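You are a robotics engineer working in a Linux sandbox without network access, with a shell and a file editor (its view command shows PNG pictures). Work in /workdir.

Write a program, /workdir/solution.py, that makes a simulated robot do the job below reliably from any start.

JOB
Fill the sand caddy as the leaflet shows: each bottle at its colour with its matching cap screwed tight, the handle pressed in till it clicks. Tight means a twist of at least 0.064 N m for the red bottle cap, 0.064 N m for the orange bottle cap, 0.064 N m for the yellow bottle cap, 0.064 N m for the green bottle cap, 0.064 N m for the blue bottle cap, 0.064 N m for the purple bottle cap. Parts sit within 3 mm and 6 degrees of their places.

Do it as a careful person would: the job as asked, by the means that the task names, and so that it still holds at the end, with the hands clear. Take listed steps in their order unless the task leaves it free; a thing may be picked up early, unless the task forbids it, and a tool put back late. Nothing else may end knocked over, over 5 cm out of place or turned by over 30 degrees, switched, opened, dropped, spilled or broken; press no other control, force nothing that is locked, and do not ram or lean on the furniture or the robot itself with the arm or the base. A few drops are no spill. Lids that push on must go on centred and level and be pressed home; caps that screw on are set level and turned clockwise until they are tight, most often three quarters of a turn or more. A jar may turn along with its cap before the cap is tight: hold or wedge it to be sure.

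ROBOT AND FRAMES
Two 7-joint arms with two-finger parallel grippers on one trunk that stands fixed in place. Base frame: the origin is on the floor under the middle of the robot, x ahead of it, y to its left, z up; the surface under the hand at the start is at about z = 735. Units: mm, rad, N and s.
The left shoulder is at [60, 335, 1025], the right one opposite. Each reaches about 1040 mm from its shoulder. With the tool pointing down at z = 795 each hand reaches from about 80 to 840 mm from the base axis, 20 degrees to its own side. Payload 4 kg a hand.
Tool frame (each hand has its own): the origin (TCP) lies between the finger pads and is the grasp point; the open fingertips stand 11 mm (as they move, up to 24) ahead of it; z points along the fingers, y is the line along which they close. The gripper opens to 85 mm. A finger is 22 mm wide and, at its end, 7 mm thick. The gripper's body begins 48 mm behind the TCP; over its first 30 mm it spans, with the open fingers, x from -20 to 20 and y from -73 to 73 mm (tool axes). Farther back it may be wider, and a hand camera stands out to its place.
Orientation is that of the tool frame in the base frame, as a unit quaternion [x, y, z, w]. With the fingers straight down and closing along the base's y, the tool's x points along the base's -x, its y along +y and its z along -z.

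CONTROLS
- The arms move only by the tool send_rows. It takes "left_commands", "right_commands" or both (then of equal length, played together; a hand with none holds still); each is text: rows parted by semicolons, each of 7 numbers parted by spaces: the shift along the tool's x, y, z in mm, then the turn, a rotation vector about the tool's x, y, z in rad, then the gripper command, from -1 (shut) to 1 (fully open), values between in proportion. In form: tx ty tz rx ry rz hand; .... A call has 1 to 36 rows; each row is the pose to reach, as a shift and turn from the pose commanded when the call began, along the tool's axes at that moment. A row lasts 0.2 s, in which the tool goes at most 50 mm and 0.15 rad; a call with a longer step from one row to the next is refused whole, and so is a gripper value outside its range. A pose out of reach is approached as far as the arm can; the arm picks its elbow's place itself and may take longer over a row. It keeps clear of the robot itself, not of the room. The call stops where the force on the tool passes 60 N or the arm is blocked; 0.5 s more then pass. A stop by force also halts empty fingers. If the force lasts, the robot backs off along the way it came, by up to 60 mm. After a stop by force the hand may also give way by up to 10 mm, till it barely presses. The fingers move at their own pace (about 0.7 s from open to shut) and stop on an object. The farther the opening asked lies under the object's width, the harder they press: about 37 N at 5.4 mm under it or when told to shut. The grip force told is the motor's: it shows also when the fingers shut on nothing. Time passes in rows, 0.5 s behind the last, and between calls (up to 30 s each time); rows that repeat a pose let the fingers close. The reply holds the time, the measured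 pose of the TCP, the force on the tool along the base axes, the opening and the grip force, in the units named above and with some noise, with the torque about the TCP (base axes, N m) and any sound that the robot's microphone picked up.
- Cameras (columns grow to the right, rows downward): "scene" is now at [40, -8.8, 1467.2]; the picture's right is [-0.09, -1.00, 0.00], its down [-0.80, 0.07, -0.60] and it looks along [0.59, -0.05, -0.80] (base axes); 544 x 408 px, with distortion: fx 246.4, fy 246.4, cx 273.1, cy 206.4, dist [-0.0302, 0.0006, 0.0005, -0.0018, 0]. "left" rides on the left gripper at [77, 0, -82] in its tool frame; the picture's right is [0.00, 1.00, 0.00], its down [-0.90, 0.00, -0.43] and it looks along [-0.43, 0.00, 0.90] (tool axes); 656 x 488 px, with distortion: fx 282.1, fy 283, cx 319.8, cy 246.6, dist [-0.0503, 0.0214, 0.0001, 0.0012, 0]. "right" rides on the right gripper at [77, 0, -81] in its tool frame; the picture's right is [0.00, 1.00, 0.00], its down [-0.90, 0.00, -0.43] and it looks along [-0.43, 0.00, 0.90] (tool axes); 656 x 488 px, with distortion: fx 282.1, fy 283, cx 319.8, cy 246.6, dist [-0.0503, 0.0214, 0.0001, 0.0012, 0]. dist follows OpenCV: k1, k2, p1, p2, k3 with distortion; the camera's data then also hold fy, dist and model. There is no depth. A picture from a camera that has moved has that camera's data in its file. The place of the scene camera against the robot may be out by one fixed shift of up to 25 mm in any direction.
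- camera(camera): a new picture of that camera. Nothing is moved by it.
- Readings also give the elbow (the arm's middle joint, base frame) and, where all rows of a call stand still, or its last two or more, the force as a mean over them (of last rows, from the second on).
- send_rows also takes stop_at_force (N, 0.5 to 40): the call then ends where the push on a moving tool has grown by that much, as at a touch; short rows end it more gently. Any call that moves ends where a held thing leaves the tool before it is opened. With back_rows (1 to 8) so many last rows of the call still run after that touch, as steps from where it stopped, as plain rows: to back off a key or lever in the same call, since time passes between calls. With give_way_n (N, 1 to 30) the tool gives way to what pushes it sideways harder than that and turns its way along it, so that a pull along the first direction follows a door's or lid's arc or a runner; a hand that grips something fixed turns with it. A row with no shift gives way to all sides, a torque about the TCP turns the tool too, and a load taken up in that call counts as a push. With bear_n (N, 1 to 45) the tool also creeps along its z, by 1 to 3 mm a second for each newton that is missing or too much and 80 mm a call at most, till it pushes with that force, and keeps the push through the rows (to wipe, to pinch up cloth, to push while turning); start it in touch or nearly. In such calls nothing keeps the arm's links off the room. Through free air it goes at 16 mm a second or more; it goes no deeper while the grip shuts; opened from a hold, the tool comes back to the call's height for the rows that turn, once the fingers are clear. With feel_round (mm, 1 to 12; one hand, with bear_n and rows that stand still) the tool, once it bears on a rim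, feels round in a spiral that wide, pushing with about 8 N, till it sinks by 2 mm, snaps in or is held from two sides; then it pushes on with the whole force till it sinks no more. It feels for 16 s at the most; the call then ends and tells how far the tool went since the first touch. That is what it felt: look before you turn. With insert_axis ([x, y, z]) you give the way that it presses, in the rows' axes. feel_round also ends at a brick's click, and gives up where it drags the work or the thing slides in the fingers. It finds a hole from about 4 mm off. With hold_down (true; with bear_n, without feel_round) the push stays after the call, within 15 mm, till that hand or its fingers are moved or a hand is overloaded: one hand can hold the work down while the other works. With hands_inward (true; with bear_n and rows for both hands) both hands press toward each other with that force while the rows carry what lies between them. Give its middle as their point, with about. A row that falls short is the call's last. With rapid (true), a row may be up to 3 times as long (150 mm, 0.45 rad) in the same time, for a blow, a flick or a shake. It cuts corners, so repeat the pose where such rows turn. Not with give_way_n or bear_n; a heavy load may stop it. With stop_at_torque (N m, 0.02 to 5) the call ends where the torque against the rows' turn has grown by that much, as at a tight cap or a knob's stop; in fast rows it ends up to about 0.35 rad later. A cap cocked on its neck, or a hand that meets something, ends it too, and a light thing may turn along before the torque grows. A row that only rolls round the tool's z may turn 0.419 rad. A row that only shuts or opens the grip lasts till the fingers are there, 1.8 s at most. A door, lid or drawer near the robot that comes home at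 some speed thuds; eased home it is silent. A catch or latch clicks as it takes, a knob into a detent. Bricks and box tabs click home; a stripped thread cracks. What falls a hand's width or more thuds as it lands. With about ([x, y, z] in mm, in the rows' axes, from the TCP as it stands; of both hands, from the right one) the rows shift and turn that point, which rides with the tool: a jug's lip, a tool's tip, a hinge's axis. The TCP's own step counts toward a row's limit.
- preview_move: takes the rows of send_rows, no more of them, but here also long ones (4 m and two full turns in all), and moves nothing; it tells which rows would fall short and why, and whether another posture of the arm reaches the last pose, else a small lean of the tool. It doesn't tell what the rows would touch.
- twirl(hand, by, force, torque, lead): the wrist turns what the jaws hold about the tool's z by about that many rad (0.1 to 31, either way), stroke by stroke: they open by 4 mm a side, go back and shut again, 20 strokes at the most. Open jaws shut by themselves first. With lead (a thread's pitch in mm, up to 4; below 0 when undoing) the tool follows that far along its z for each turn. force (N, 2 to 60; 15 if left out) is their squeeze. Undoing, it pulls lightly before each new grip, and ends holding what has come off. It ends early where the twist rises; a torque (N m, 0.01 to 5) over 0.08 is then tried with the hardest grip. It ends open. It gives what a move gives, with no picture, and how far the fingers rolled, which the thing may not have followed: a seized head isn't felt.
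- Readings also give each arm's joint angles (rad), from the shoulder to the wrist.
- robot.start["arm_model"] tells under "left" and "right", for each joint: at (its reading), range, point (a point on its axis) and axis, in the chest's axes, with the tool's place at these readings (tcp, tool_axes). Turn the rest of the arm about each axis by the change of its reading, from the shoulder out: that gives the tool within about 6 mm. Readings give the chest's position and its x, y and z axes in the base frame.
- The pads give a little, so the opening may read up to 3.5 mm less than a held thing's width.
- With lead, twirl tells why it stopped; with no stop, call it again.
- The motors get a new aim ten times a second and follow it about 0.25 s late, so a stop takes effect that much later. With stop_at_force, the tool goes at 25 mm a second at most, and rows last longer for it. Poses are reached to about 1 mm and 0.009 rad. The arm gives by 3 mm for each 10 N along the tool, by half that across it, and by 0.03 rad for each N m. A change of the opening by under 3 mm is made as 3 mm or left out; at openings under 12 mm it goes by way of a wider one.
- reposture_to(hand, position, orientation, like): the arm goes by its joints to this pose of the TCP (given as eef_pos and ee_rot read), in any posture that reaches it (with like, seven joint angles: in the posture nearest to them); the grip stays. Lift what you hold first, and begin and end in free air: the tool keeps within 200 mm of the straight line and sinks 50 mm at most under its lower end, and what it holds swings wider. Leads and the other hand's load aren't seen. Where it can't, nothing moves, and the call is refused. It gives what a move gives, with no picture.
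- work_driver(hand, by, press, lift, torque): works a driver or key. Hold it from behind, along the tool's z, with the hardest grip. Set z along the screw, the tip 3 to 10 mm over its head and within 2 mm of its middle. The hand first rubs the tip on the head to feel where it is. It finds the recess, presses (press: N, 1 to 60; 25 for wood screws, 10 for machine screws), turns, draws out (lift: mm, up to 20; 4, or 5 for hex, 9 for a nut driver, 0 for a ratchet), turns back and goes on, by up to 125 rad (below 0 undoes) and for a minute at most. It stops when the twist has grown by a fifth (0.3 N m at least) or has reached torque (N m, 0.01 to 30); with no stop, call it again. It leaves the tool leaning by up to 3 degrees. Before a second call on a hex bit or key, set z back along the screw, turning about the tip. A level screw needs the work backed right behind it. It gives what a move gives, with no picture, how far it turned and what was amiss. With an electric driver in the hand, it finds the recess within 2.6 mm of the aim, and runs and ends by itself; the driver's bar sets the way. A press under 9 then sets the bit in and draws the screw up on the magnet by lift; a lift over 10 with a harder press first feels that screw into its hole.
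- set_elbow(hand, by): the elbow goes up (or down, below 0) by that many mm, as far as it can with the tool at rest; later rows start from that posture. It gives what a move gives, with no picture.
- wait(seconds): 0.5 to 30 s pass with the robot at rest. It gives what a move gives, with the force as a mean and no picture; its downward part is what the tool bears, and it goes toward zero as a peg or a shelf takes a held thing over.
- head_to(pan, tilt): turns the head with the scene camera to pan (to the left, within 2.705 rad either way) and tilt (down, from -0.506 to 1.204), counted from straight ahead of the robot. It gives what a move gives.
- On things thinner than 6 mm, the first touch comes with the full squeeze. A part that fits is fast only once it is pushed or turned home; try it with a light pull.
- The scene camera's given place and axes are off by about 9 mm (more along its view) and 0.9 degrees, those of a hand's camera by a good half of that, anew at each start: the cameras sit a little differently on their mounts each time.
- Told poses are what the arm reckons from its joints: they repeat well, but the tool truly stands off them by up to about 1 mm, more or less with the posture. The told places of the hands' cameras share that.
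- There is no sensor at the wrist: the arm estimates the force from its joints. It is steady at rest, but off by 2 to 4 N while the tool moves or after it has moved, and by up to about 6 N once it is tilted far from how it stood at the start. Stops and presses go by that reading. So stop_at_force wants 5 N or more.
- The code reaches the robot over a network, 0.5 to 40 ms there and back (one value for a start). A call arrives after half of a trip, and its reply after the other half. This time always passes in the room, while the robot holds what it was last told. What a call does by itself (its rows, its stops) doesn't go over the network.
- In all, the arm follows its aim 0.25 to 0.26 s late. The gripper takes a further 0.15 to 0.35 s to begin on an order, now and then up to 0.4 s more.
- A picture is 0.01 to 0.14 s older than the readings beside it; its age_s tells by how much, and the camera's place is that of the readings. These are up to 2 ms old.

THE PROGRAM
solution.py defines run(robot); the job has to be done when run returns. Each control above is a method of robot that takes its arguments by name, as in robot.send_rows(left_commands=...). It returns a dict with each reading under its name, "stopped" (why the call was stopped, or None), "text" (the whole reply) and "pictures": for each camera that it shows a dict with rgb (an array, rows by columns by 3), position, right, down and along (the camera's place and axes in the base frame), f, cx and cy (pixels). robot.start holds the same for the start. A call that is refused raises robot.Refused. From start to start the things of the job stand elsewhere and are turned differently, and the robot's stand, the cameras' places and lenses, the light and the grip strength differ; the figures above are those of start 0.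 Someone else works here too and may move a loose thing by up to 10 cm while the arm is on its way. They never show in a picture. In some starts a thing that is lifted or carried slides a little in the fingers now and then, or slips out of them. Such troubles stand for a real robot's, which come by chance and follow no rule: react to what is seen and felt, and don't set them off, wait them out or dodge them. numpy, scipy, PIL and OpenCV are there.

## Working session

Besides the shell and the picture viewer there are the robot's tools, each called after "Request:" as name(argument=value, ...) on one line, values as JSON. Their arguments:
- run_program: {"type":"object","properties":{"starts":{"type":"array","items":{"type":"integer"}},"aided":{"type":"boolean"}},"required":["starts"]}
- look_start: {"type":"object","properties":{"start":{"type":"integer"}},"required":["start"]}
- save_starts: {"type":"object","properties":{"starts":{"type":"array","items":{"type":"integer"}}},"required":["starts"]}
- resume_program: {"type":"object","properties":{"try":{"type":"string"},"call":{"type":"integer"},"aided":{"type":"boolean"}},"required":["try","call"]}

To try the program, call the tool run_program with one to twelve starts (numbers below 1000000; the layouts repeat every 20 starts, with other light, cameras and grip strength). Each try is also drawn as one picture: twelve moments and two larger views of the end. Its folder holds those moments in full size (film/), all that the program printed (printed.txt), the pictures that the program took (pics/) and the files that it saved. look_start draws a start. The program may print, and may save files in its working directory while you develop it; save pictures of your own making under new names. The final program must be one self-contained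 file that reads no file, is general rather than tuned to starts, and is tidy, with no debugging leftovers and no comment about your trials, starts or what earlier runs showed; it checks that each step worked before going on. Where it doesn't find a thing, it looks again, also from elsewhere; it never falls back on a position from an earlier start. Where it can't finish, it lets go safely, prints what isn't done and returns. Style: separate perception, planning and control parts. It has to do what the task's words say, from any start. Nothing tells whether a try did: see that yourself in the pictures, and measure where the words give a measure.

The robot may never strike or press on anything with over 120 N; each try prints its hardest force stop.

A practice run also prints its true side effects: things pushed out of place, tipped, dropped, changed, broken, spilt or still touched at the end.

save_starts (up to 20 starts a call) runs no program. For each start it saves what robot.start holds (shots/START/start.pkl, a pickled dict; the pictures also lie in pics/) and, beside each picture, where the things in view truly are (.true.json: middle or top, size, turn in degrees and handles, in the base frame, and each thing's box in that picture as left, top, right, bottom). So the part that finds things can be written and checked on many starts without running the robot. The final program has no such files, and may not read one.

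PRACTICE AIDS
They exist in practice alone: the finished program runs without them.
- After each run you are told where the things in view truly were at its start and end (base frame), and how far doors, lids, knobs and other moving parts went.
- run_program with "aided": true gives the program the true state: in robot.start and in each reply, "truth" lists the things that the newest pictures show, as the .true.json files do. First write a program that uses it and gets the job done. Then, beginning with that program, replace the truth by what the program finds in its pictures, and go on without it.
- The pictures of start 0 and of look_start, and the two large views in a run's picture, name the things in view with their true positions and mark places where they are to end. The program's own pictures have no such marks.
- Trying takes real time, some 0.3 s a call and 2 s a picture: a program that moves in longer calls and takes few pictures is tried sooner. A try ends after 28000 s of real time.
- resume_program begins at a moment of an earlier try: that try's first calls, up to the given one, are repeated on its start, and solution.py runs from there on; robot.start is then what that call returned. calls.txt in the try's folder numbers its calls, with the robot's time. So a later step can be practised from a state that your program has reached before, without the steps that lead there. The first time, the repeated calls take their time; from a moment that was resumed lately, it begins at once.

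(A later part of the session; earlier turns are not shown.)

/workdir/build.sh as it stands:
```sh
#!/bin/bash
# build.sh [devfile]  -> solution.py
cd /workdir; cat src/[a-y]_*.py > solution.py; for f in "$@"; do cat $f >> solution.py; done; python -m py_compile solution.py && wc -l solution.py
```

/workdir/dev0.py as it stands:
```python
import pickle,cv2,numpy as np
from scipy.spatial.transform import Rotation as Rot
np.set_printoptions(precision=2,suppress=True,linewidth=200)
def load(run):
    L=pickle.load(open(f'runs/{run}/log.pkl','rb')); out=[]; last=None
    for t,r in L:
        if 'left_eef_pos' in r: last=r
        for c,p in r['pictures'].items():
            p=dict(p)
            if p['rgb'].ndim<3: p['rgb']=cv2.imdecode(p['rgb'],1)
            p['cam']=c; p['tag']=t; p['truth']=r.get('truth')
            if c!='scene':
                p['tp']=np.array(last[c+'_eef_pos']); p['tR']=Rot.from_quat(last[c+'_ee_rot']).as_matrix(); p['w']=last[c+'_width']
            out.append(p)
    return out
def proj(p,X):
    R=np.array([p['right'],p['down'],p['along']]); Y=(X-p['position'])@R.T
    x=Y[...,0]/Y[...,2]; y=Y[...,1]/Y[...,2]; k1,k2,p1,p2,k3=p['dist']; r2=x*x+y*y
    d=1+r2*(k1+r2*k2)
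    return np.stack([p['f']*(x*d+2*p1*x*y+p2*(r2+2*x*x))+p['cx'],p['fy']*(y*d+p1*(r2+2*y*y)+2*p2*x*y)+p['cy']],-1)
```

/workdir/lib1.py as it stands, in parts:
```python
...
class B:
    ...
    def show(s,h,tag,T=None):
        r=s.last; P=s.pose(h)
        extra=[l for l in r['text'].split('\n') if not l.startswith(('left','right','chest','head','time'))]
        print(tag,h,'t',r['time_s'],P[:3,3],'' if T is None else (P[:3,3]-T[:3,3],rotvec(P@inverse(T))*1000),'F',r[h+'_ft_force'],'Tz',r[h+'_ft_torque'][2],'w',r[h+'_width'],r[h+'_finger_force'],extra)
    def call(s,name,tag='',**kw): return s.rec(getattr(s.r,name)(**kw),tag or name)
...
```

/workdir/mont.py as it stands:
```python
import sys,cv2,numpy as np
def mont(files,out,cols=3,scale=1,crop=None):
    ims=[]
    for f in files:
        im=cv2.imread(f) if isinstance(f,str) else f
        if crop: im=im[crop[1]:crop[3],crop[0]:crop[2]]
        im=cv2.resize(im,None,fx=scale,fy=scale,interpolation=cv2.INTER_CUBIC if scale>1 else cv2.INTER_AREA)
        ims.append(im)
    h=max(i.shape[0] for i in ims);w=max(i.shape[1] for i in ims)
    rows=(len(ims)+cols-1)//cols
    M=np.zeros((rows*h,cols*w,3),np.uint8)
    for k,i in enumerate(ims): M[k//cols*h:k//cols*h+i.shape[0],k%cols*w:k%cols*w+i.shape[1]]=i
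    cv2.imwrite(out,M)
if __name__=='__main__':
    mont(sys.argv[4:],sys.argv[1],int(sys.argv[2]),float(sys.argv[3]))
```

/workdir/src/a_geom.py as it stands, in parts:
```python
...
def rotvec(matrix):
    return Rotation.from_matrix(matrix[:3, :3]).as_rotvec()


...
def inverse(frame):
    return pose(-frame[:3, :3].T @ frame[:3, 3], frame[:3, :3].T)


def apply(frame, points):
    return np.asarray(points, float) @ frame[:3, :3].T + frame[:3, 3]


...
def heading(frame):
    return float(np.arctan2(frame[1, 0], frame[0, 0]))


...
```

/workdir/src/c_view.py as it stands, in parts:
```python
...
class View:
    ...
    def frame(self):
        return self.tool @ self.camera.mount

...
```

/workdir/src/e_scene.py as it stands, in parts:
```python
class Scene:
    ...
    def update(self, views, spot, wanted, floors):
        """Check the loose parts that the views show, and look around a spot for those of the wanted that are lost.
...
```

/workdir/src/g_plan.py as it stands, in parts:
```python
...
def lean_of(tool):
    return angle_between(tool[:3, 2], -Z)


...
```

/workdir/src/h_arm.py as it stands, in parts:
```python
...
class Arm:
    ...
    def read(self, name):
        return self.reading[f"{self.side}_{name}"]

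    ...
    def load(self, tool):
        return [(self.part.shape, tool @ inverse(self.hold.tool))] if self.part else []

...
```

```bash
cd /workdir; cat src/i_job.py
```

```text
class Job:
    """Fills the caddy part by part, looking before and after each step."""

    def __init__(self, robot):
        self.robot = robot
        self.scene = Scene()
        self.arms = [Arm(robot, "left"), Arm(robot, "right")]
        self.planner = Planner(self.scene, self.arms)
        bottles, caps = self.scene.bottles, self.scene.caps
        self.order = bottles[:3] + caps[:3] + bottles[3:] + caps[3:] + self.scene.tools + [self.scene.handle]
        self.done = []
        self.last_seen = {}

    # ---- moving about

    def travel(self, arm, target):
        if arm.aim[2, 3] > 890:
            arm.straighten()
        legs = self.planner.route(arm, target)
        if legs is None:
            raise Setback(f"no free way for the {arm.side} arm")
        up, across, down = legs
        for leg in (up[1:], across[1:], down[1:]):
            if leg:
                arm.go(leg)

    def park(self, arm):
        home = plumb_tool((330, 400 * arm.sign, 1000), 0)
        if np.linalg.norm(arm.aim - home) > 5:
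            self.travel(arm, home)

    def look_from(self, arm, spot, radius, eyes):
        """Views of a disc round a spot, from those of the camera places that the arm can get near."""
        self.park(self.planner.partner(arm))
        if not arm.part:
            arm.opening = 85
        views = []
        for eye in eyes:
            tool = self.planner.viewpoint(arm, np.array(spot, float), radius, np.array(eye, float))
            if tool is not None:
                self.travel(arm, tool)
                views.append(arm.look())
        if not views:
            raise Setback("no place to look from")
        return views

    # ---- finding things

    def overview(self, arm):
        views = []
        for spot, eye in (((620, 260), (480, 290)), ((620, 0), (450, 60)), ((780, 100), (560, 140))):
            views += self.look_from(arm, (spot[0], spot[1] * arm.sign, 760), 220, [(eye[0], eye[1] * arm.sign, 1150)])
        return views

    def calibrate(self, arm, views):
        """Find where the arm's camera truly sits, from four views of the caddy with the hand turned differently."""
        scene, shoulder = self.scene, arm.kinematics.shoulder
        arm.camera.balance(views)
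        if not any(scene.find_large(scene.caddy, [view]) for view in views[1::-1]):
            raise Setback("the caddy is not to be seen")
        if scene.leaflet.frame is None:
            scene.find_large(scene.leaflet, views)
        way = (scene.caddy.frame[:3, 3] - shoulder) * (1, 1, 0)
        middle = scene.caddy.frame[:3, 3] * (1, 1, 0) - unit(way) * 0.6 * max(0, np.linalg.norm(way) - 640)
        close = []
        for swivel, x, y, z in ((2.1, -40, 40, 905), (0.7, -10, -50, 935), (-0.7, -50, -30, 905), (-2.1, 0, 40, 920)):
            tool = plumb_tool(middle + (x, y * arm.sign, z), np.arctan2(way[1], way[0]) + swivel * arm.sign)
            while arm.kinematics.slack(tool) < 25:
                tool = pose(tool[:3, 3], rot(np.cross(unit(way), Z) * 0.03) @ tool[:3, :3])
            self.travel(arm, tool)
            close.append(arm.look())
        frames = [fit(scene.caddy.shape, scene.caddy.frame, [view], (20, 20, 0, 0, 0, 0.1), reaches=(18, 14, 10, 7, 5))
                  for view in close]
        for _ in range(3):
            frames = [calibrate(arm.camera, close, scene.caddy.shape, frames)] * len(close)
        if min(evidence(scene.caddy.shape, frames[0], [view])[0] for view in close) < 0.62:
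            arm.camera.mount = arm.camera.nominal.copy()
            raise Setback(f"the {arm.side} camera's views of the caddy disagree")
        scene.move_caddy(pose((*frames[0][:2, 3], TABLE_Z), frames[0][:3, :3]))
        for view in views:
            view.free = None

    def take_stock(self):
        """Calibrate both cameras and find the fixtures and the parts."""
        scene, views = self.scene, []

        def prepare(arm):
            seen = self.overview(arm)
            self.calibrate(arm, seen)
            views.extend(seen)

        for arm in self.arms:
            self.persist(f"get the bearings of the {arm.side} camera", functools.partial(prepare, arm), 3)
        for fixture in scene.fixtures:
            scene.find_large(fixture, views)
        for board, parts in ((scene.parts_board, scene.parts[6:]), (scene.bottle_board, scene.bottles)):
            if board.frame is not None:
                self.persist(f"look over the {board.name}", functools.partial(self.survey, board.frame[:3, 3], parts), 2)
        for part in scene.parts:
            self.persist(f"find the {part.name}", functools.partial(self.locate, part), 2)

    def survey(self, spot, wanted, radius=130, floors=(TABLE_Z, TABLE_Z + BOARD)):
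        """Look round a spot from several sides and bring the scene up to date; returns hints of lost parts."""
        spot = np.array([spot[0], spot[1], 770])
        arm = self.arms[int(spot[1] < 0)]
        away = np.arctan2(*(spot - arm.kinematics.shoulder)[1::-1])
        eyes = [spot + (out * np.cos(away + bearing), out * np.sin(away + bearing), up) * np.array(0.4 + radius / 220)
                for bearing, out, up in ((0, 40, 250), (1.3, 130, 225), (2.5, 150, 210), (-2.5, 150, 210), (-1.3, 130, 225))]
        views = self.look_from(arm, spot, radius, eyes)
        self.scene.refit_fixtures(views)
        return self.scene.update(views, spot, wanted, floors)

    def locate(self, part):
        """Find a lost part: where it was last, then wherever something like it showed, then all over the table."""
        if part.frame is not None:
            return
        scene = self.scene
        spots = [(self.last_seen[part], 100)] if part in self.last_seen else []
        spots += [(thing.frame[:3, 3], 130) for thing in (scene.bottle_board, scene.parts_board, scene.caddy)
                  if thing.frame is not None]
        spots += [((x, y), 150) for x in (400, 720) for y in (-440, -150, 150, 440)]
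        if part in self.last_seen:
            spots.sort(key=lambda entry: np.linalg.norm(np.subtract(entry[0][:2], self.last_seen[part][:2])))
        floors = (TABLE_Z, TABLE_Z + BOARD, TABLE_Z + CADDY_TOP)
        for spot, radius in spots:
            wanted = [other for other in scene.parts if other.frame is None]
            hints = [place for other, place in self.survey(spot, wanted, radius, floors) if other is part]
            if part.frame is None and hints:
                self.survey(hints[0], wanted, 50, floors)
            if part.frame is not None:
                return
        raise Setback(f"the {part.name} is not to be seen")

    def watch_caddy(self, arm, view):
        """Follow the caddy in a view; if it has been moved, find it again and break off the step."""
        if not self.scene.track_caddy(view, arm.load(view.tool)):
            spot = self.scene.caddy.frame[:3, 3]
            views = self.look_from(arm, spot, 180, [spot + (-90, side * 60, 370) for side in (-1, 1)])
            self.scene.find_large(self.scene.caddy, views)
            raise Setback("the caddy was not where it had been")

    # ---- handling

    def slide_caddy(self):
        """Draw the caddy to where both arms reach all of it from straight above."""
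        plan = self.planner.sliding()
        if plan is None:
            return
        stance, width, goal = plan
        arm, caddy = stance.arm, self.scene.caddy
        relative = inverse(caddy.frame) @ stance.tool
        self.park(self.planner.partner(arm))
        arm.opening = stance.opening
        self.travel(arm, shift(z=STANDOFF) @ stance.tool)
        self.watch_caddy(arm, arm.look())
        arm.go([shift(z=STANDOFF / 2) @ caddy.frame @ relative])
        try:
            if arm.feel(caddy.frame @ relative, 7) > 3:
                raise Setback("the fingers did not get a hold on the caddy")
            arm.grip(0)
            if arm.grips(width):
                arm.send(straight(arm.aim, goal @ relative, 10, 0.05), stop_at_force=20)
                moved = arm.measured() @ inverse(relative)
                self.scene.move_caddy(pose((*moved[:2, 3], TABLE_Z), rot(Z * heading(moved))))
        finally:
            arm.grip(stance.opening)
            arm.go([shift(z=STANDOFF) @ arm.aim])
        self.watch_caddy(arm, arm.look())

    def close_on(self, arm, part, hold, tool):
        """From the standoff, feel down to a part and grip it."""
        arm.go([tool @ shift(z=-STANDOFF + 15)])
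        short = arm.feel(tool, 6)
        if short > 3.5:
            arm.go([arm.aim @ shift(z=short - STANDOFF)])
            raise Setback(f"the fingers met something on the way to the {part.name}")
        if arm.reading["stopped"]:
            arm.go([arm.aim @ shift(z=-1.5)])
            hold = hold._replace(tool=hold.tool @ shift(z=-short - 1.5))
        opening = arm.opening
        arm.grip(0)
        if not arm.grips(hold.width):
            arm.grip(opening)
            arm.go([tool @ shift(z=-STANDOFF)])
            raise Setback(f"the fingers missed the {part.name}")
        arm.part, arm.hold = part, hold

    def pick(self, part):
        self.locate(part)
        self.last_seen[part] = part.frame[:3, 3]
        plan = self.planner.picking(part)
        if plan is None:
            part.frame = None
            raise Setback(f"no way to get at the {part.name}")
        stance, hold = plan
        arm, planned = stance.arm, part.frame
        self.park(self.planner.partner(arm))
        arm.opening = stance.opening
        self.travel(arm, stance.tool @ shift(z=-STANDOFF))
        try:
            if not self.scene.track(part, [arm.look()]):
                raise Setback(f"the {part.name} was not where it had been")
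            tool = part.frame @ inverse(planned) @ stance.tool
            if np.linalg.norm(tool[:3, 3] - stance.tool[:3, 3]) > 5:
                return
            self.close_on(arm, part, hold, tool)
        except Setback:
            part.frame = None
            raise
        self.scene.carried = part
        arm.send(straight(arm.aim, shift(z=30) @ arm.aim, 8))

    def watch_load(self, arm):
        """Take a picture and see how the held part sits between the fingers."""
        view = arm.look()
        held, _ = self.scene.in_hand(arm.part, inverse(arm.hold.tool), view)
        arm.hold = arm.hold._replace(tool=inverse(held))
        return view

    def hand_over(self, giver, relay):
        part, taker = giver.part, relay.stance.arm
        self.park(taker)
        self.travel(giver, relay.frame @ giver.hold.tool)
        frame = self.watch_load(giver).tool @ inverse(giver.hold.tool)
        taker.opening = relay.stance.opening
        self.travel(taker, frame @ relay.hold.tool @ shift(z=-STANDOFF))
        frame = fit(part.shape, frame, [taker.look()], (1.5, 1.5, 1.5, 0.01, 0.01, 0.01), giver.body(giver.aim)[:1], (3, 2, 1.3, 1))
        self.close_on(taker, part, relay.hold, frame @ relay.hold.tool)
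        giver.release(2 * round(giver.hold.width / 2 + 8))
        giver.go([giver.aim @ shift(z=-STANDOFF - 15)])
        self.park(giver)

    def let_go(self, arm, opening):
        """Open the hand and draw it back; the part is now where the hand had it."""
        part = arm.part
        part.move_to(arm.measured() @ inverse(arm.hold.tool))
        self.last_seen[part] = part.frame[:3, 3]
        self.scene.carried = None
        arm.release(opening)
        arm.send(straight(arm.aim, arm.aim @ shift(z=-STANDOFF), 12))

    def lay_down(self, arm):
        part = arm.part
        stance = self.planner.laying_down(arm, part, arm.hold)
        if stance is None:
            raise Setback(f"no room to lay the {part.name} down")
        self.travel(arm, shift(z=25) @ stance.tool)
        arm.feel(shift(z=-12) @ stance.tool, 6, 2)
        self.let_go(arm, stance.opening)
        part.frame = None

    def place_of(self, part):
        """Where a part belongs; for a cap, that goes by its bottle's neck."""
        frame = self.scene.caddy.frame @ part.goal
        if isinstance(part, Cap):
            frame[:2, 3] = apply(part.bottle.frame, (0, 0, 70))[:2]
        return frame

    def line_up(self, arm, twin):
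        """Look at the held part and its place; returns the tool's pose with the part at home."""
        part, view = arm.part, self.watch_load(arm)
        self.watch_caddy(arm, view)
        if isinstance(part, Cap):
            part.bottle.frame = fit(part.bottle.shape, part.bottle.frame, [view], (0.4, 0.4, 0, 0, 0, 0.02),
                                    self.scene.others(part.bottle) + arm.load(view.tool), (1.5, 1, 0.8))
        return self.place_of(part) @ twin @ arm.hold.tool

    def set_in(self, arm, stance):
        """Carry the held part over its place, line it up by eye and lower it till it is seated."""
        part, scene = arm.part, self.scene
        twin = inverse(scene.caddy.frame @ part.goal) @ stance.tool @ inverse(arm.hold.tool)
        tallest = max([apply(other.frame, other.shape.corners)[:, 2].max() for other in scene.contents() + [scene.caddy]])
        low = part.depth + 7
        high = max(low + 15, tallest + 15 - self.place_of(part)[2, 3])
        self.park(self.planner.partner(arm))
        self.travel(arm, self.planner.rising(arm, stance.tool, stance.tool[2, 3] + high)[-1])
        home = self.line_up(arm, twin)
        arm.go(self.planner.rising(arm, shift(z=low) @ home, arm.aim[2, 3])[::-1])
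        for _ in range(3):
            home = self.line_up(arm, twin)
            miss = np.linalg.norm((arm.measured() @ inverse(arm.hold.tool))[:2, 3] - self.place_of(part)[:2, 3])
            arm.go([shift(z=low - 3) @ home])
            if miss < 1.5:
                break
        arm.feel(shift(z=-5) @ home, 6, 2)
        if arm.measured()[2, 3] - home[2, 3] > 0.55 * part.depth and part is not scene.handle or \
                arm.measured()[2, 3] - home[2, 3] > part.depth - 3:
            arm.go([shift(z=low + 10) @ home])
            raise Setback(f"the {part.name} caught on the rim")
        self.let_go(arm, stance.opening)
        part.placed = True

    def inspect(self, arm, part, heights):
        """Look at a part in the caddy; returns its height over its place, starting from these guesses."""
        view = arm.look()
        self.watch_caddy(arm, view)
        place, scene = self.place_of(part), self.scene
        twin = min(part.twins, key=lambda twin: np.linalg.norm(place @ twin - part.frame))
        frames = [fit(part.shape, shift(z=height) @ place @ twin, [view], (0.5, 0.5, 3, 0.02, 0.02, 0.03), scene.others(part),
                      (2.5, 1.5, 1, 0.8), place) for height in heights]
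        rating, frame = max(((scene.rate(part, frame, [view])[0], frame) for frame in frames), key=lambda entry: entry[0])
        if rating < 0.25:
            part.placed, part.frame = False, None
            raise Setback(f"the {part.name} is not in its place")
        part.move_to(frame)
        return frame[2, 3] - place[2, 3]

    def reach_for(self, part, hold):
        """Bring the handier arm to the standoff over a part that is in the caddy."""
        stances = [self.planner.placing(arm, part, hold) for arm in self.arms]
        stance = min(filter(None, stances), default=None,
                     key=lambda stance: stance.cost + np.linalg.norm(stance.arm.aim[:3, 3] - stance.tool[:3, 3]) / 200)
        if stance is None:
            raise Setback(f"no way to get at the {part.name}")
        arm = stance.arm
        self.park(self.planner.partner(arm))
        if np.linalg.norm(arm.aim[:3, 3] + (0, 0, -STANDOFF) - stance.tool[:3, 3]) > 15 or lean_of(arm.aim) > 0.1:
            arm.opening = stance.opening
            self.travel(arm, shift(z=STANDOFF) @ stance.tool)
        return arm

    def screw_on(self, cap):
        hold, travel = cap.holds[0], Cap.TIGHT - Cap.SET_ON
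        arm = self.reach_for(cap, hold)
        height = self.inspect(arm, cap, (0, travel / 2, travel))
        tool = plumb_tool(self.place_of(cap)[:3, 3] + (0, 0, hold.tool[2, 3] + np.clip(height, travel, 0)), heading(arm.aim))
        arm.opening = 42
        arm.go([shift(z=25) @ tool])
        if arm.feel(tool, 6) > 3:
            arm.go([shift(z=STANDOFF) @ tool])
            raise Setback(f"the fingers met something on the way to the {cap.name}")
        rolled, tight = arm.twirl(20, force=10, lead=3, torque=0.09)
        arm.go([arm.aim @ shift(z=-STANDOFF)])
        height = self.inspect(arm, cap, (0, travel / 2, travel))
        if not tight or height > travel + 2:
            raise Setback(f"the {cap.name} is not tight yet")

    def press_home(self, handle):
        arm = self.reach_for(handle, handle.holds[2])
        height = self.inspect(arm, handle, (0, 5, 10, 15))
        top = apply(handle.frame, (0, 0, handle.shape.corners[:, 2].max()))
        arm.grip(0)
        tool = plumb_tool(top + (0, 0, tip_reach(0)), heading(arm.aim))
        arm.go([shift(z=6) @ tool])
        arm.feel(shift(z=-height - 12) @ tool, 35, 1)
        clicked = "click" in arm.reading["text"].lower()
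        arm.opening = 60
        arm.go([shift(z=STANDOFF - 30) @ tool])
        if self.inspect(arm, handle, (0, 5)) > 2 and not clicked:
            raise Setback("the handle has not clicked home")

    # ---- the whole job

    def holder(self):
        return next((arm for arm in self.arms if arm.part), None)

    def install(self, part):
        """Take a part from wherever it is now to being finished in its place."""
        for _ in range(8):
            arm = self.holder()
            if arm:
                _, step = self.planner.carrying_on(arm, part, arm.hold)
                if isinstance(step, Stance):
                    self.set_in(arm, step)
                    if not isinstance(part, Cap) and part is not self.scene.handle:
                        self.inspect(arm, part, (0,))
                elif isinstance(step, Relay):
                    self.hand_over(arm, step)
                else:
                    self.lay_down(arm)
            elif not part.placed:
                if not self.planner.caddy_in_reach(self.scene.caddy.frame):
                    self.slide_caddy()
                self.pick(part)
            else:
                if isinstance(part, Cap):
                    self.screw_on(part)
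                elif part is self.scene.handle:
                    self.press_home(part)
                return
        raise Setback(f"the {part.name} has been taken up too often")

    def recover(self):
        """After a setback: note a part that has left a hand, and get that hand clear."""
        for arm in self.arms:
            if arm.part and not arm.grips(arm.hold.width):
                part, opening = arm.part, arm.hold.width + 12
                self.last_seen[part] = arm.measured()[:3, 3]
                arm.release(opening)
                if not self.holder():
                    part.frame = self.scene.carried = None
                arm.send(straight(arm.aim, self.planner.rising(arm, arm.aim, arm.aim[2, 3] + 50)[-1], 15))

    def persist(self, aim, step, tries):
        """Do a step, trying it again after each setback."""
        for _ in range(tries):
            try:
                return step()
            except (Setback, self.robot.Refused) as setback:
                print(f"Trying to {aim}: {setback}.")
                self.recover()
        raise Setback(f"could not {aim}")

    def withdraw(self):
        """Lay down what is still held, and take both hands out of the way."""
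        if self.holder():
            self.persist("lay down what is held", lambda: self.holder() and self.lay_down(self.holder()), 2)
        for arm in sorted(self.arms, key=lambda arm: arm.aim[2, 3]):
            self.persist(f"park the {arm.side} arm", functools.partial(self.park, arm), 2)

    def run(self):
        try:
            try:
                self.take_stock()
                for part in self.order:
                    self.persist(f"put in the {part.name}", functools.partial(self.install, part), 10)
                    self.done.append(part)
            finally:
                self.withdraw()
        except Setback as setback:
            print(f"Gave up: {setback}.")
        missing = [part.name for part in self.order if part not in self.done]
        print(f"Not done: {', '.join(missing)}." if missing else "The caddy is filled.")


def run(robot):
    Job(robot).run()
```

```bash
cd /workdir; cat dev2.py t1.py t3.py; ls runs
```

```text
import glob,os,pickle,time
for f in sorted(glob.glob('/workdir/src/[a-y]_*.py')): exec(compile(open(f).read(),f,'exec'))
from dev0 import load
from mont import mont
np.set_printoptions(precision=2,suppress=True,linewidth=200)
RUNS=[os.path.basename(r) for r in sorted(glob.glob('/workdir/runs/009*')+glob.glob('/workdir/runs/010*'))]
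TR=pickle.load(open('/workdir/TR.pkl','rb'))
def views(run,cams=None):
    cams=cams or {h:Camera() for h in('left','right')}; out=[]
    for p in load(run):
        if p['cam']=='scene': continue
        v=View(p,cams[p['cam']],p['tp'],p['w']); v.tag=p['tag'][4:]; v.side=p['cam']; out.append(v)
    for h in cams:
        vs=[v for v in out if v.side==h]
        if vs: cams[h].balance(vs[:6])
    return cams,out
def tpose(t): return pose([*t['centre'][:2],t['foot_top_z'][0]],rot(Z*np.radians(t['yaw'])))
def crop(v,items,centre,half,size=400,hand=False):
    c=v.project(np.array(centre,float)); r=half*v.lens[0]/np.linalg.norm(v.eye-centre); s=size/(2*r)
    im=cv2.warpAffine(v.rgb[...,::-1],np.array([[s,0,size/2-s*c[0]],[0,s,size/2-s*c[1]]]),(size,size),flags=cv2.INTER_CUBIC)
    for sh,F in items:
        P=apply(F,sh.outline(apply(inverse(F),v.eye))[0])
        if len(P)==0: continue
        if not hand: P=P[v.shows(P)]
        for q in (v.project(P)-c)*s+size/2: cv2.circle(im,tuple(np.clip(q*8,-1e5,1e5).astype(int)),7,(255,255,0),-1,cv2.LINE_AA,3)
    return im
MO=pickle.load(open('/workdir/MO.pkl','rb'))
def truth(run):
    T=TR[run]; return T if isinstance(T,dict) else {t['name']:t for t in T}
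def cviews(run):
    cams,vs=views(run)
    for h in cams: cams[h].mount=MO[run][h]
    return cams,vs
def rect(V,z,x0,x1,y0,y1,s=1.0,mode='median'):
    xs=np.arange(x0,x1,s); ys=np.arange(y1,y0,-s)
    P=np.stack([*np.meshgrid(xs,ys),np.full((len(ys),len(xs)),z)],-1)
    A=[]
    for v in V:
        uv=v.project(P); im=sample(v.smooth(),uv); ok=sample(v.open_area(),uv,cv2.INTER_NEAREST)>0
        im[~ok]=np.nan; A.append(im)
    import warnings; warnings.simplefilter('ignore')
    im=np.nan_to_num(np.nanmedian(A,0) if mode=='median' else np.nanmean(A,0))
    im=np.clip(im*1.2,0,255).astype(np.uint8)[...,::-1].copy()
    for x in range(int(np.ceil(x0/20))*20,int(x1),20):
        cv2.line(im,(int((x-x0)/s),0),(int((x-x0)/s),8),(0,0,0)); cv2.putText(im,str(x),(int((x-x0)/s)-12,20),0,0.35,(0,0,0))
    for y in range(int(np.ceil(y0/20))*20,int(y1),20):
        cv2.line(im,(0,int((y1-y)/s)),(8,int((y1-y)/s)),(0,0,0)); cv2.putText(im,str(y),(9,int((y1-y)/s)+4),0,0.35,(0,0,0))
    return im
def tune(make,p,insts,steps,spread=(3,3,0,0,0,0.05),rounds=3):
    """insts: list of [frame, views, screens]"""
    p=dict(p)
    def sc(p):
        sh=make(**p); a=b=0
        for F,V,S in insts:
            for v in V:
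                m=EdgeMatch(v,sh,F,1.5,S); a+=(m.spans*m.contrast*np.exp(-(m.misses/1.0)**2)).sum(); b+=m.spans.sum()
        return a/b
    for r in range(rounds):
        sh=make(**p)
        for I in insts: I[0]=fit(sh,I[0],I[1],spread,I[2])
        best=sc(p)
        for k,st in steps.items():
            st=st/(1+r)
            for sg in(1,-1):
                moved=False
                for _ in range(8):
                    q=dict(p); q[k]+=sg*st; s=sc(q)
                    if s<=best: break
                    p,best,moved=q,s,True
                if moved: break
        print(round(best,3),{k:round(v,2) for k,v in p.items()})
    return p
exec(open('dev2.py').read())
import sys
C=caddy_shape(); LF=leaflet_shape(); B1=bottle_board_shape(); B2=parts_board_shape()
I4=np.eye(4); P=np.pi; FL=(10,10,0,0,0,.1)
lie=turn(X,P/2)
K={'cap':[(I4,0),(turn(Y,P/2),P)],'funnel':[(I4,0),(turn(Y,1.3),P),(turn(Z,P)@turn(Y,1.3),P),(turn(Y,P),0)],
 'stick':[(I4,P)],'handle':[(I4,P),(lie,P),(turn(Z,P)@lie,P)],'bottle':[(I4,P/2),(lie,P),(turn(Z,P)@lie,P)]}
FIX={}
for run in RUNS[int(sys.argv[1])::2]:
    cams,vs=cviews(run); T=truth(run); F0=tpose(T['sand caddy'])
    t0=time.time();out=[]; W=FIX[run]={'caddy':F0}
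    V=[v for v in vs if v.tag=='high']+vs[6:8]+vs[16:18]
    sw=Sweep(V,(680,0),(400,500),5.0); known=[(C,F0)]
    for n,sh,rests in (('leaf',LF,[(I4,2*P)]),('b2',B2,[(I4,P),(turn(Z,P),P)]),('b1',B1,[(I4,P)])):
        res=proposals(sw,sh,rests,[735],known,4,FL)
        F=fit(sh,res[0][1],vs,FL,known,reaches=(8,5,3,2,1)); W[n]=F; known.append((sh,F))
        out.append('%s %.2f/%.2f %s %.1f'%(n,res[0][0],res[1][0] if len(res)>1 else 0,F[:2,3].round(),np.degrees(heading(F))))
    print(run,'%.1fs'%(time.time()-t0),' | '.join(out)); t0=time.time(); out=[]
    def err(n,sh,F):
        if n not in T: return '%s z%.0f up%.2f'%(F[:2,3].round(),F[2,3],F[2,2])
        return 'd%.1f t%.0f'%(np.linalg.norm(apply(F,sh.centre)-T[n]['centre']),np.degrees(np.arccos(F[2,2]))-T[n]['tilt'])
    V=[v for v in vs if v.tag=='survey' and v.side=='right']; sw=Sweep(V,W['b2'][:2,3],(190,180))
    for n,sh,k in [(c+' bottle cap',cap_shape(c),'cap') for c in POCKETS]+[('pink sand spoon',spoon_shape(),'stick'),('teal sand brush',brush_shape(),'stick'),('white sand funnel',funnel_shape(),'funnel'),('handle',handle_shape(),'handle')]:
        res=proposals(sw,sh,K[k],[735,744],known,8 if k in('handle','funnel') else 3,LOOSE); F=res[0][1]; W[n]=F; known.append((sh,F))
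        far=[r for r,G in res if np.linalg.norm(apply(G,sh.centre)-apply(F,sh.centre))>8]
        out.append('%s %.2f/%.2f %s'%(n[:3],res[0][0],max(far+[0]),err(n,sh,F)))
    print('   %.1fs'%(time.time()-t0),'|'.join(out)); t0=time.time(); out=[]
    V=[v for v in vs if v.tag=='survey' and v.side=='left']; sw=Sweep(V,W['b1'][:2,3],(200,180)); sh=bottle_shape()
    res=proposals(sw,sh,K['bottle'],[735,744],known,16,LOOSE); got=[]
    for r,F in res:
        if overlap(sh,F,got)<0.1 and len(got)<7:
            got.append((sh,F)); n=min(POCKETS,key=lambda c:np.linalg.norm(apply(F,sh.centre)-T[c+' sand bottle']['centre']))
            out.append('%s %.2f %s'%(n[:3],r,err(n+' sand bottle',sh,F)))
            if len(got)<7: W[n+' sand bottle']=F
    print('   %.1fs'%(time.time()-t0),'|'.join(out))
pickle.dump(FIX,open('FIX%s.pkl'%sys.argv[1],'wb'))
exec(open('dev2.py').read())
import sys
FIX={**pickle.load(open('FIX0.pkl','rb')),**pickle.load(open('FIX1.pkl','rb'))}
class R: pass
R.start=pickle.load(open('shots/0/start.pkl','rb'))
def setup(run):
    job=Job(R); s=job.scene; W=FIX[run]; T=truth(run)
    s.caddy.frame=W['caddy']; s.leaflet.frame=W['leaf']; s.parts_board.frame=W['b2']; s.bottle_board.frame=W['b1']
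    for b,c in zip(s.bottles,s.caps): b.frame=W[b.colour+' sand bottle']; c.move_to(tpose(T[b.colour+' bottle cap']))
    for t,n in zip(s.tools+[s.handle],('teal sand brush','pink sand spoon','white sand funnel','handle')): t.move_to(W[n])
    if run=='010_start29': s.parts_board.frame=W['b2']@turn(Z,np.pi)
    return job
if __name__=='__main__':
  job=setup(RUNS[0])
  if sys.argv[1]=='0':
    for p in (job.scene.bottles[0],job.scene.caps[0],*job.scene.tools,job.scene.handle):
        o=Obstacles([(p.shape,np.eye(4))],-1e9)
        print(p.name,[(i,round(np.degrees(lean_of(h.tool))),round(g,1)) for i,h in enumerate(p.holds) for g in [o.gap(hand_shape(round(h.width)+2),h.tool)] if g<0.3])
  for run in RUNS[int(sys.argv[1])::2]:
    job=setup(run); s=job.scene; pl=job.planner; t0=time.time(); out=[]
    if not pl.caddy_in_reach(s.caddy.frame):
        r=pl.sliding(); out.append('slide %s %s->%s'%(r[0].arm.side[0],s.caddy.frame[:2,3],r[2][:2,3]) if r else 'NOSLIDE')
        if r: s.move_caddy(r[2])
    for p in job.order:
        t1=time.time(); r=pl.picking(p)
        if r is None: out.append(p.name+' NONE')
        else:
            st,h=r; c,step=pl.carrying_on(st.arm,p,h)
            if st.cost+c>0.6 or time.time()-t1>3: out.append('%s %s h%d lean%d o%d %.1f+%.1f %s %.0fs'%(p.name,st.arm.side[0],[i for i,g in enumerate(p.holds) if g is h][0],np.degrees(lean_of(st.tool)),st.opening,st.cost,c,type(step).__name__[0],time.time()-t1))
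        p.frame=s.caddy.frame@p.goal@shift(z=-6*isinstance(p,Cap)); p.placed=True
    print(run,'%.0fs'%(time.time()-t0),' | '.join(out),flush=True)
002_start1
003_start0
004_start0
005_start0
005_start2
006_start0
007_start0
008_start0
009_start1
009_start14
009_start17
009_start19
010_start20
010_start22
010_start23
010_start25
010_start26
010_start28
010_start29
010_start31
010_start32
010_start33
010_start35
010_start38
```

View /workdir/start0/pics/000_scene.png

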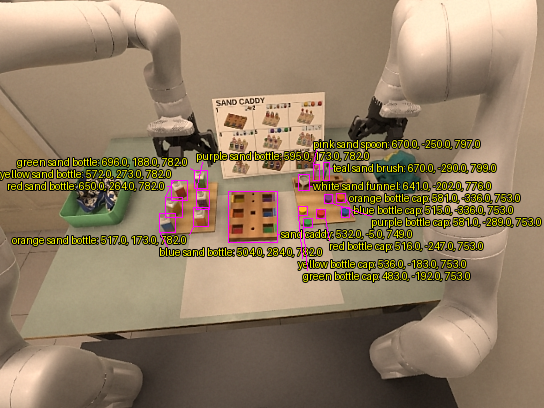

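```bash
cd /workdir; cat dev0.py; cat mont.py; ls runs/010_start20 runs/010_start20/pics | head -30; head -20 runs/010_start20/calls.txt; cat runs/010_start20/pics/00[23]*.json | head -60; cat solution.py | head -80
```

```text
import pickle,cv2,numpy as np
from scipy.spatial.transform import Rotation as Rot
np.set_printoptions(precision=2,suppress=True,linewidth=200)
def load(run):
    L=pickle.load(open(f'runs/{run}/log.pkl','rb')); out=[]; last=None
    for t,r in L:
        if 'left_eef_pos' in r: last=r
        for c,p in r['pictures'].items():
            p=dict(p)
            if p['rgb'].ndim<3: p['rgb']=cv2.imdecode(p['rgb'],1)
            p['cam']=c; p['tag']=t; p['truth']=r.get('truth')
            if c!='scene':
                p['tp']=np.array(last[c+'_eef_pos']); p['tR']=Rot.from_quat(last[c+'_ee_rot']).as_matrix(); p['w']=last[c+'_width']
            out.append(p)
    return out
def proj(p,X):
    R=np.array([p['right'],p['down'],p['along']]); Y=(X-p['position'])@R.T
    x=Y[...,0]/Y[...,2]; y=Y[...,1]/Y[...,2]; k1,k2,p1,p2,k3=p['dist']; r2=x*x+y*y
    d=1+r2*(k1+r2*k2)
    return np.stack([p['f']*(x*d+2*p1*x*y+p2*(r2+2*x*x))+p['cx'],p['fy']*(y*d+p1*(r2+2*y*y)+2*p2*x*y)+p['cy']],-1)
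import sys,cv2,numpy as np
def mont(files,out,cols=3,scale=1,crop=None):
    ims=[]
    for f in files:
        im=cv2.imread(f) if isinstance(f,str) else f
        if crop: im=im[crop[1]:crop[3],crop[0]:crop[2]]
        im=cv2.resize(im,None,fx=scale,fy=scale,interpolation=cv2.INTER_CUBIC if scale>1 else cv2.INTER_AREA)
        ims.append(im)
    h=max(i.shape[0] for i in ims);w=max(i.shape[1] for i in ims)
    rows=(len(ims)+cols-1)//cols
    M=np.zeros((rows*h,cols*w,3),np.uint8)
    for k,i in enumerate(ims): M[k//cols*h:k//cols*h+i.shape[0],k%cols*w:k%cols*w+i.shape[1]]=i
    cv2.imwrite(out,M)
if __name__=='__main__':
    mont(sys.argv[4:],sys.argv[1],int(sys.argv[2]),float(sys.argv[3]))
runs/010_start20:
calls.txt
film
film.png
log.pkl
pics
printed.txt
solution.py

runs/010_start20/pics:
000_left.json
000_left.png
000_right.json
000_right.png
000_scene.json
000_scene.png
005_scene.json
005_scene.png
007_right.json
007_right.png
009_right.json
009_right.png
012_right.json
012_right.png
014_right.json
014_right.png
017_right.json
017_right.png
019_right.json
019_right.png
1 7.2 s reposture_to
2 14.0 s reposture_to
3 14.1 s camera
4 16.6 s send_rows
5 16.7 s camera
6 18.9 s send_rows
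7 18.9 s camera
8 21.0 s send_rows
9 21.1 s camera
10 24.3 s send_rows
11 24.3 s camera
12 27.2 s send_rows
13 27.3 s camera
14 29.9 s send_rows
15 29.9 s camera
16 33.2 s reposture_to
17 33.2 s camera
18 36.4 s send_rows
19 36.4 s camera
20 39.0 s send_rows
import itertools

import cv2
import numpy as np
from scipy.optimize import linear_sum_assignment
from scipy.spatial import ConvexHull
from scipy.spatial.transform import Rotation

# ======================================================================
# Geometry. Poses are 4x4 matrices; lengths are mm, angles rad.
# ======================================================================

X, Y, Z = np.eye(3)


def pose(position=(0, 0, 0), rotation=None):
    result = np.eye(4)
    result[:3, 3] = position
    if rotation is not None:
        result[:3, :3] = rotation
    return result


def rot(vector):
    return cv2.Rodrigues(np.asarray(vector, float))[0]


def rotvec(matrix):
    return Rotation.from_matrix(matrix[:3, :3]).as_rotvec()


def shift(x=0.0, y=0.0, z=0.0):
    return pose((x, y, z))


def turn(axis, angle):
    return pose(rotation=rot(np.asarray(axis, float) * angle))


def inverse(frame):
    return pose(-frame[:3, :3].T @ frame[:3, 3], frame[:3, :3].T)


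def apply(frame, points):
    return np.asarray(points, float) @ frame[:3, :3].T + frame[:3, 3]


def unit(vectors):
    vectors = np.asarray(vectors, float)
    return vectors / np.maximum(np.linalg.norm(vectors, axis=-1, keepdims=True), 1e-9)


def heading(frame):
    return float(np.arctan2(frame[1, 0], frame[0, 0]))


def wrap(angle, period=2 * np.pi):
    return (angle + period / 2) % period - period / 2


def angle_between(a, b):
    return float(np.arccos(np.clip(unit(a) @ unit(b), -1, 1)))


def swing(a, b):
    """The smallest rotation that takes direction a to direction b."""
    axis = np.cross(unit(a), unit(b))
    if np.linalg.norm(axis) < 1e-9:
        axis = np.cross(a, X if abs(unit(a)[0]) < 0.9 else Y)
    return rot(unit(axis) * angle_between(a, b))


def blend(a, b, share):
    return pose(a[:3, 3] + share * (b[:3, 3] - a[:3, 3]),
                a[:3, :3] @ rot(share * rotvec(inverse(a) @ b)))


def block(xs, ys, zs, bevel=0.0):
    """Corner points of a box between the given bounds, its edges rounded by bevel."""
    low, high = np.array([xs, ys, zs], float).Tcat: 'runs/010_start20/pics/00[23]*.json': No such file or directory
```

```bash
cd /workdir; cat > hook.py <<'EOF'


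# ---------------- development hook (not part of the final program)
import pickle as _pk, time as _time, sys as _sys, os as _os, traceback as _tb, resource as _res
np.set_printoptions(precision=1, suppress=True, linewidth=200)
_CFG = {}
if _os.path.exists('/workdir/cfg.py'): exec(open('/workdir/cfg.py').read(), _CFG)
_S = dict(call=0, t=0.0, truth={}, job=None, depth=0, stack=[])
def _p(*a): print('[%4d %6.1f]' % (_S['call'], _S['t']) + ' ' * len(_S['stack']), *a, flush=True)
def _dump(name, obj):
    with open(name, 'ab') as f: _pk.dump(obj, f)
def _things(s): return [s.caddy] + s.fixtures + s.parts
def _tname(t):
    return {'caddy': 'sand caddy', 'funnel': 'white sand funnel', 'spoon': 'pink sand spoon', 'brush': 'teal sand brush', 'handle': 'carrying handle'}.get(
        t.name, t.name.replace(' bottle', ' sand bottle').replace(' cap', ' bottle cap'))
def _state():
    j = _S['job']; s = j.scene
    return dict(call=_S['call'], t=_S['t'], things={t.name: dict(frame=t.frame, placed=t.placed, votes=getattr(t, 'votes', None), **{k: getattr(t, k) for k in ('tight',) if hasattr(t, k)}) for t in _things(s)},
                carried=s.carried and s.carried.name, done=[p.name for p in j.done], last={p.name: v for p, v in j.last_seen.items()},
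                arms={a.side: dict(aim=a.aim, opening=a.opening, part=a.part and a.part.name, hold=a.hold and tuple(a.hold), mount=a.camera.mount, gains=a.camera.gains) for a in j.arms})
def _restore(j, st):
    s = j.scene; by = {t.name: t for t in _things(s)}
    for n, d in st['things'].items(): by[n].__dict__.update(d)
    s.carried = by.get(st['carried']); j.done = [by[n] for n in st['done']]; j.last_seen = {by[n]: v for n, v in st['last'].items()}
    for a in j.arms:
        d = st['arms'][a.side]; a.aim, a.opening, a.part, a.hold = d['aim'], d['opening'], by.get(d['part']), d['hold'] and Hold(*d['hold'])
        a.camera.mount, a.camera.gains = d['mount'], d['gains']
def _err(t):
    T = _S['truth'].get(_tname(t))
    if t.frame is None: return 'LOST' + ('' if T is None else ' true %s' % np.array(T['centre']))
    c = apply(t.frame, t.shape.centre)
    s = '%s up%.2f h%.0f' % (c, t.frame[2, 2], np.degrees(heading(t.frame)))
    return s if T is None else s + ' err%s tilt%.1f' % (c - T['centre'], T['tilt'])
class _Proxy:
    def __init__(self, robot): self._r = robot; self.start = robot.start; self.Refused = robot.Refused
    def __getattr__(self, name):
        def call(**k):
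            _S['call'] += 1
            try: r = getattr(self._r, name)(**k)
            except self._r.Refused as e:
                _p('REFUSED', name, e); raise
            _S['t'] = r.get('time_s', _S['t'])
            if r.get('truth'):
                _S['truth'].update({t['name']: t for t in r['truth']})
            snd = {q: v for q, v in r.items() if 'sound' in q or 'heard' in q}
            if r.get('stopped') or snd: _p('  ~', name, r.get('stopped'), snd or '')
            _dump('calls.pkl', dict(call=_S['call'], name=name, args=k, stack=list(_S['stack']), reply={q: v for q, v in r.items() if q != 'pictures'}))
            return r
        return call
_look = Arm.look
def _look2(self):
    pic = self.robot.camera(camera=self.side)['pictures'][self.side]
    class R:
        def camera(_, camera): return {'pictures': {camera: pic}}
    r, self.robot = self.robot, R()
    try: v = _look(self)
    finally: self.robot = r
    v.call = _S['call']
    _dump('views.pkl', dict(call=_S['call'], side=self.side, tp=self.read('eef_pos'), w=self.read('width'), pic={q: x for q, x in pic.items() if q != 'rgb'}, stack=list(_S['stack']), state=_state(), truth=dict(_S['truth'])))
    return v
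Arm.look = _look2
def _fmt(x):
    if isinstance(x, Thing): return x.name
    if isinstance(x, Arm): return x.side
    if isinstance(x, Stance): return '<%s %s lean%.0f o%d c%.1f>' % (x.arm.side, x.tool[:3, 3], np.degrees(lean_of(x.tool)), x.opening, x.cost)
    if isinstance(x, Relay): return '<relay %s %s>' % (x.frame[:3, 3], _fmt(x.stance))
    if isinstance(x, Hold): return '<hold %s lean%.0f w%.0f>' % (x.tool[:3, 3], np.degrees(lean_of(x.tool)), x.width)
    if isinstance(x, View): return 'view%s' % getattr(x, 'call', '')
    if isinstance(x, np.ndarray): return str(x[:3, 3]) if x.shape == (4, 4) else str(x)
    if isinstance(x, (float, np.floating)): return '%.2f' % x
    if isinstance(x, (list, tuple)): return '(' + ' '.join(map(_fmt, x[:6])) + ')'
    return str(x)[:40]
def _trace(cls, name, before=True, after=None):
    if not hasattr(cls, name): return
    f = getattr(cls, name)
    def g(self, *a, **k):
        if name == 'install': _dump('states.pkl', _state())
        if before: _p(name, *map(_fmt, a))
        _S['stack'].append(name); c0 = _time.process_time()
        try: r = f(self, *a, **k)
        finally: _S['stack'].pop()
        if after:
            s = after(self, r, *a)
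            if s: _p(name, '->', s, *(['cpu%.1f' % (_time.process_time() - c0)] if _time.process_time() - c0 > 1 else []))
        return r
    setattr(cls, name, g)
def _stock(j, r, *a): return '\n' + '\n'.join('      %-14s %s' % (t.name, _err(t)) for t in _things(j.scene))
_trace(Job, 'take_stock', True, _stock)
_trace(Job, 'calibrate', False, lambda j, r, arm, *a: '%s %s %s caddy %s' % (arm.side, (inverse(arm.camera.nominal) @ arm.camera.mount)[:3, 3], np.degrees(rotvec(inverse(arm.camera.nominal) @ arm.camera.mount)), _err(j.scene.caddy)))
for _n in ('install', 'slide_caddy', 'pick', 'hand_over', 'lay_down', 'set_in', 'screw_on', 'press_home', 'withdraw', 'close_on', 'unscrew', 'review'): _trace(Job, _n)
_trace(Job, 'survey', False, lambda j, r, spot, *a: '%s hints %s' % (np.array(spot), _fmt(r)))
_trace(Job, 'inspect', False, lambda j, r, arm, part, *a: '%s %s %s' % (part.name, _fmt(r), _err(part)))
_trace(Job, 'line_up', False, lambda j, r, arm, *a: '%s home %s caddy %s' % (arm.part.name, _fmt(r), _err(j.scene.caddy)))
_trace(Job, 'let_go', False, lambda j, r, *a: None)
_trace(Scene, 'track', False, lambda s, r, t, views, *a: len(views) == 1 and '%s %s %s' % (t.name, r, _err(t)))
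_trace(Scene, 'find_large', False, lambda s, r, t, *a: '%s %s %s' % (t.name, r, _err(t)))
_trace(Scene, 'in_hand', False, lambda s, r, t, held, *a: '%s rating %.2f moved %s turned %s' % (t.name, r[1], apply(r[0], t.shape.centre) - apply(held, t.shape.centre), np.degrees(rotvec(r[0] @ inverse(held)))))
_trace(Arm, 'feel', False, lambda a, r, *x: 'short %.1f f %s' % (r, np.array(a.read('ft_force'))))
_trace(Arm, 'grip', False, lambda a, r, o: o < 1 and 'width %.1f force %.1f' % (a.read('width'), a.read('finger_force')))
_trace(Arm, 'twirl', False, lambda a, r, *x: _fmt(r))
_trace(Planner, 'picking', False, lambda p, r, *a: _fmt(r))
def run(robot):
    rs = _CFG.get('RESUME'); first = robot.start
    if rs and robot.start.get('time_s', 0) > 0:
        first = _pk.load(open('/workdir/runs/%s/start.pkl' % rs[0], 'rb'))
    else: rs = None
    _pk.dump({k: v for k, v in first.items() if k != 'pictures'}, open('start.pkl', 'wb'))
    px = _Proxy(robot); px.start = first
    _S['truth'].update({t['name']: t for t in robot.start.get('truth') or []})
    job = _S['job'] = Job(px)
    if rs:
        f = open('/workdir/runs/%s/states.pkl' % rs[0], 'rb')
        while True:
            st = _pk.load(f)
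            if st['call'] == rs[1]: break
        _restore(job, st); _S['call'] = rs[1]; job.take_stock = lambda: None
        for a in job.arms:
            a.reading = robot.start if a.side + '_eef_pos' in robot.start else px.wait(seconds=0.5)
        job.order = [p for p in job.order if p not in job.done]
    if _CFG.get('ONLY') is not None: job.order = [p for p in job.order if p.name in _CFG['ONLY']]
    try:
        if 'main' in _CFG: _CFG['main'](job, globals())
        else: job.run()
    except Exception:
        print(_tb.format_exc()[-1500:])
    _dump('states.pkl', _state())
    _p('END cpu %.0f mem %d MB' % (_time.process_time(), _res.getrusage(0).ru_maxrss / 1024))
EOF
echo "" > cfg.py; ./build.sh hook.py; cat runs/010_start20/pics/007_right.json | head -c 900
```

```text
1948 solution.py
{"position": [451.5, -229.4, 1150.7], "right": [-0.7369, -0.6359, -0.2293], "down": [-0.6759, 0.6962, 0.2417], "along": [0.006, 0.3332, -0.9428], "f": 282.1, "cx": 319.8, "cy": 246.6, "fy": 283.0, "dist": [-0.0503, 0.0214, 0.0001, 0.0012, 0], "model": "radial", "age_s": 0.05}
```

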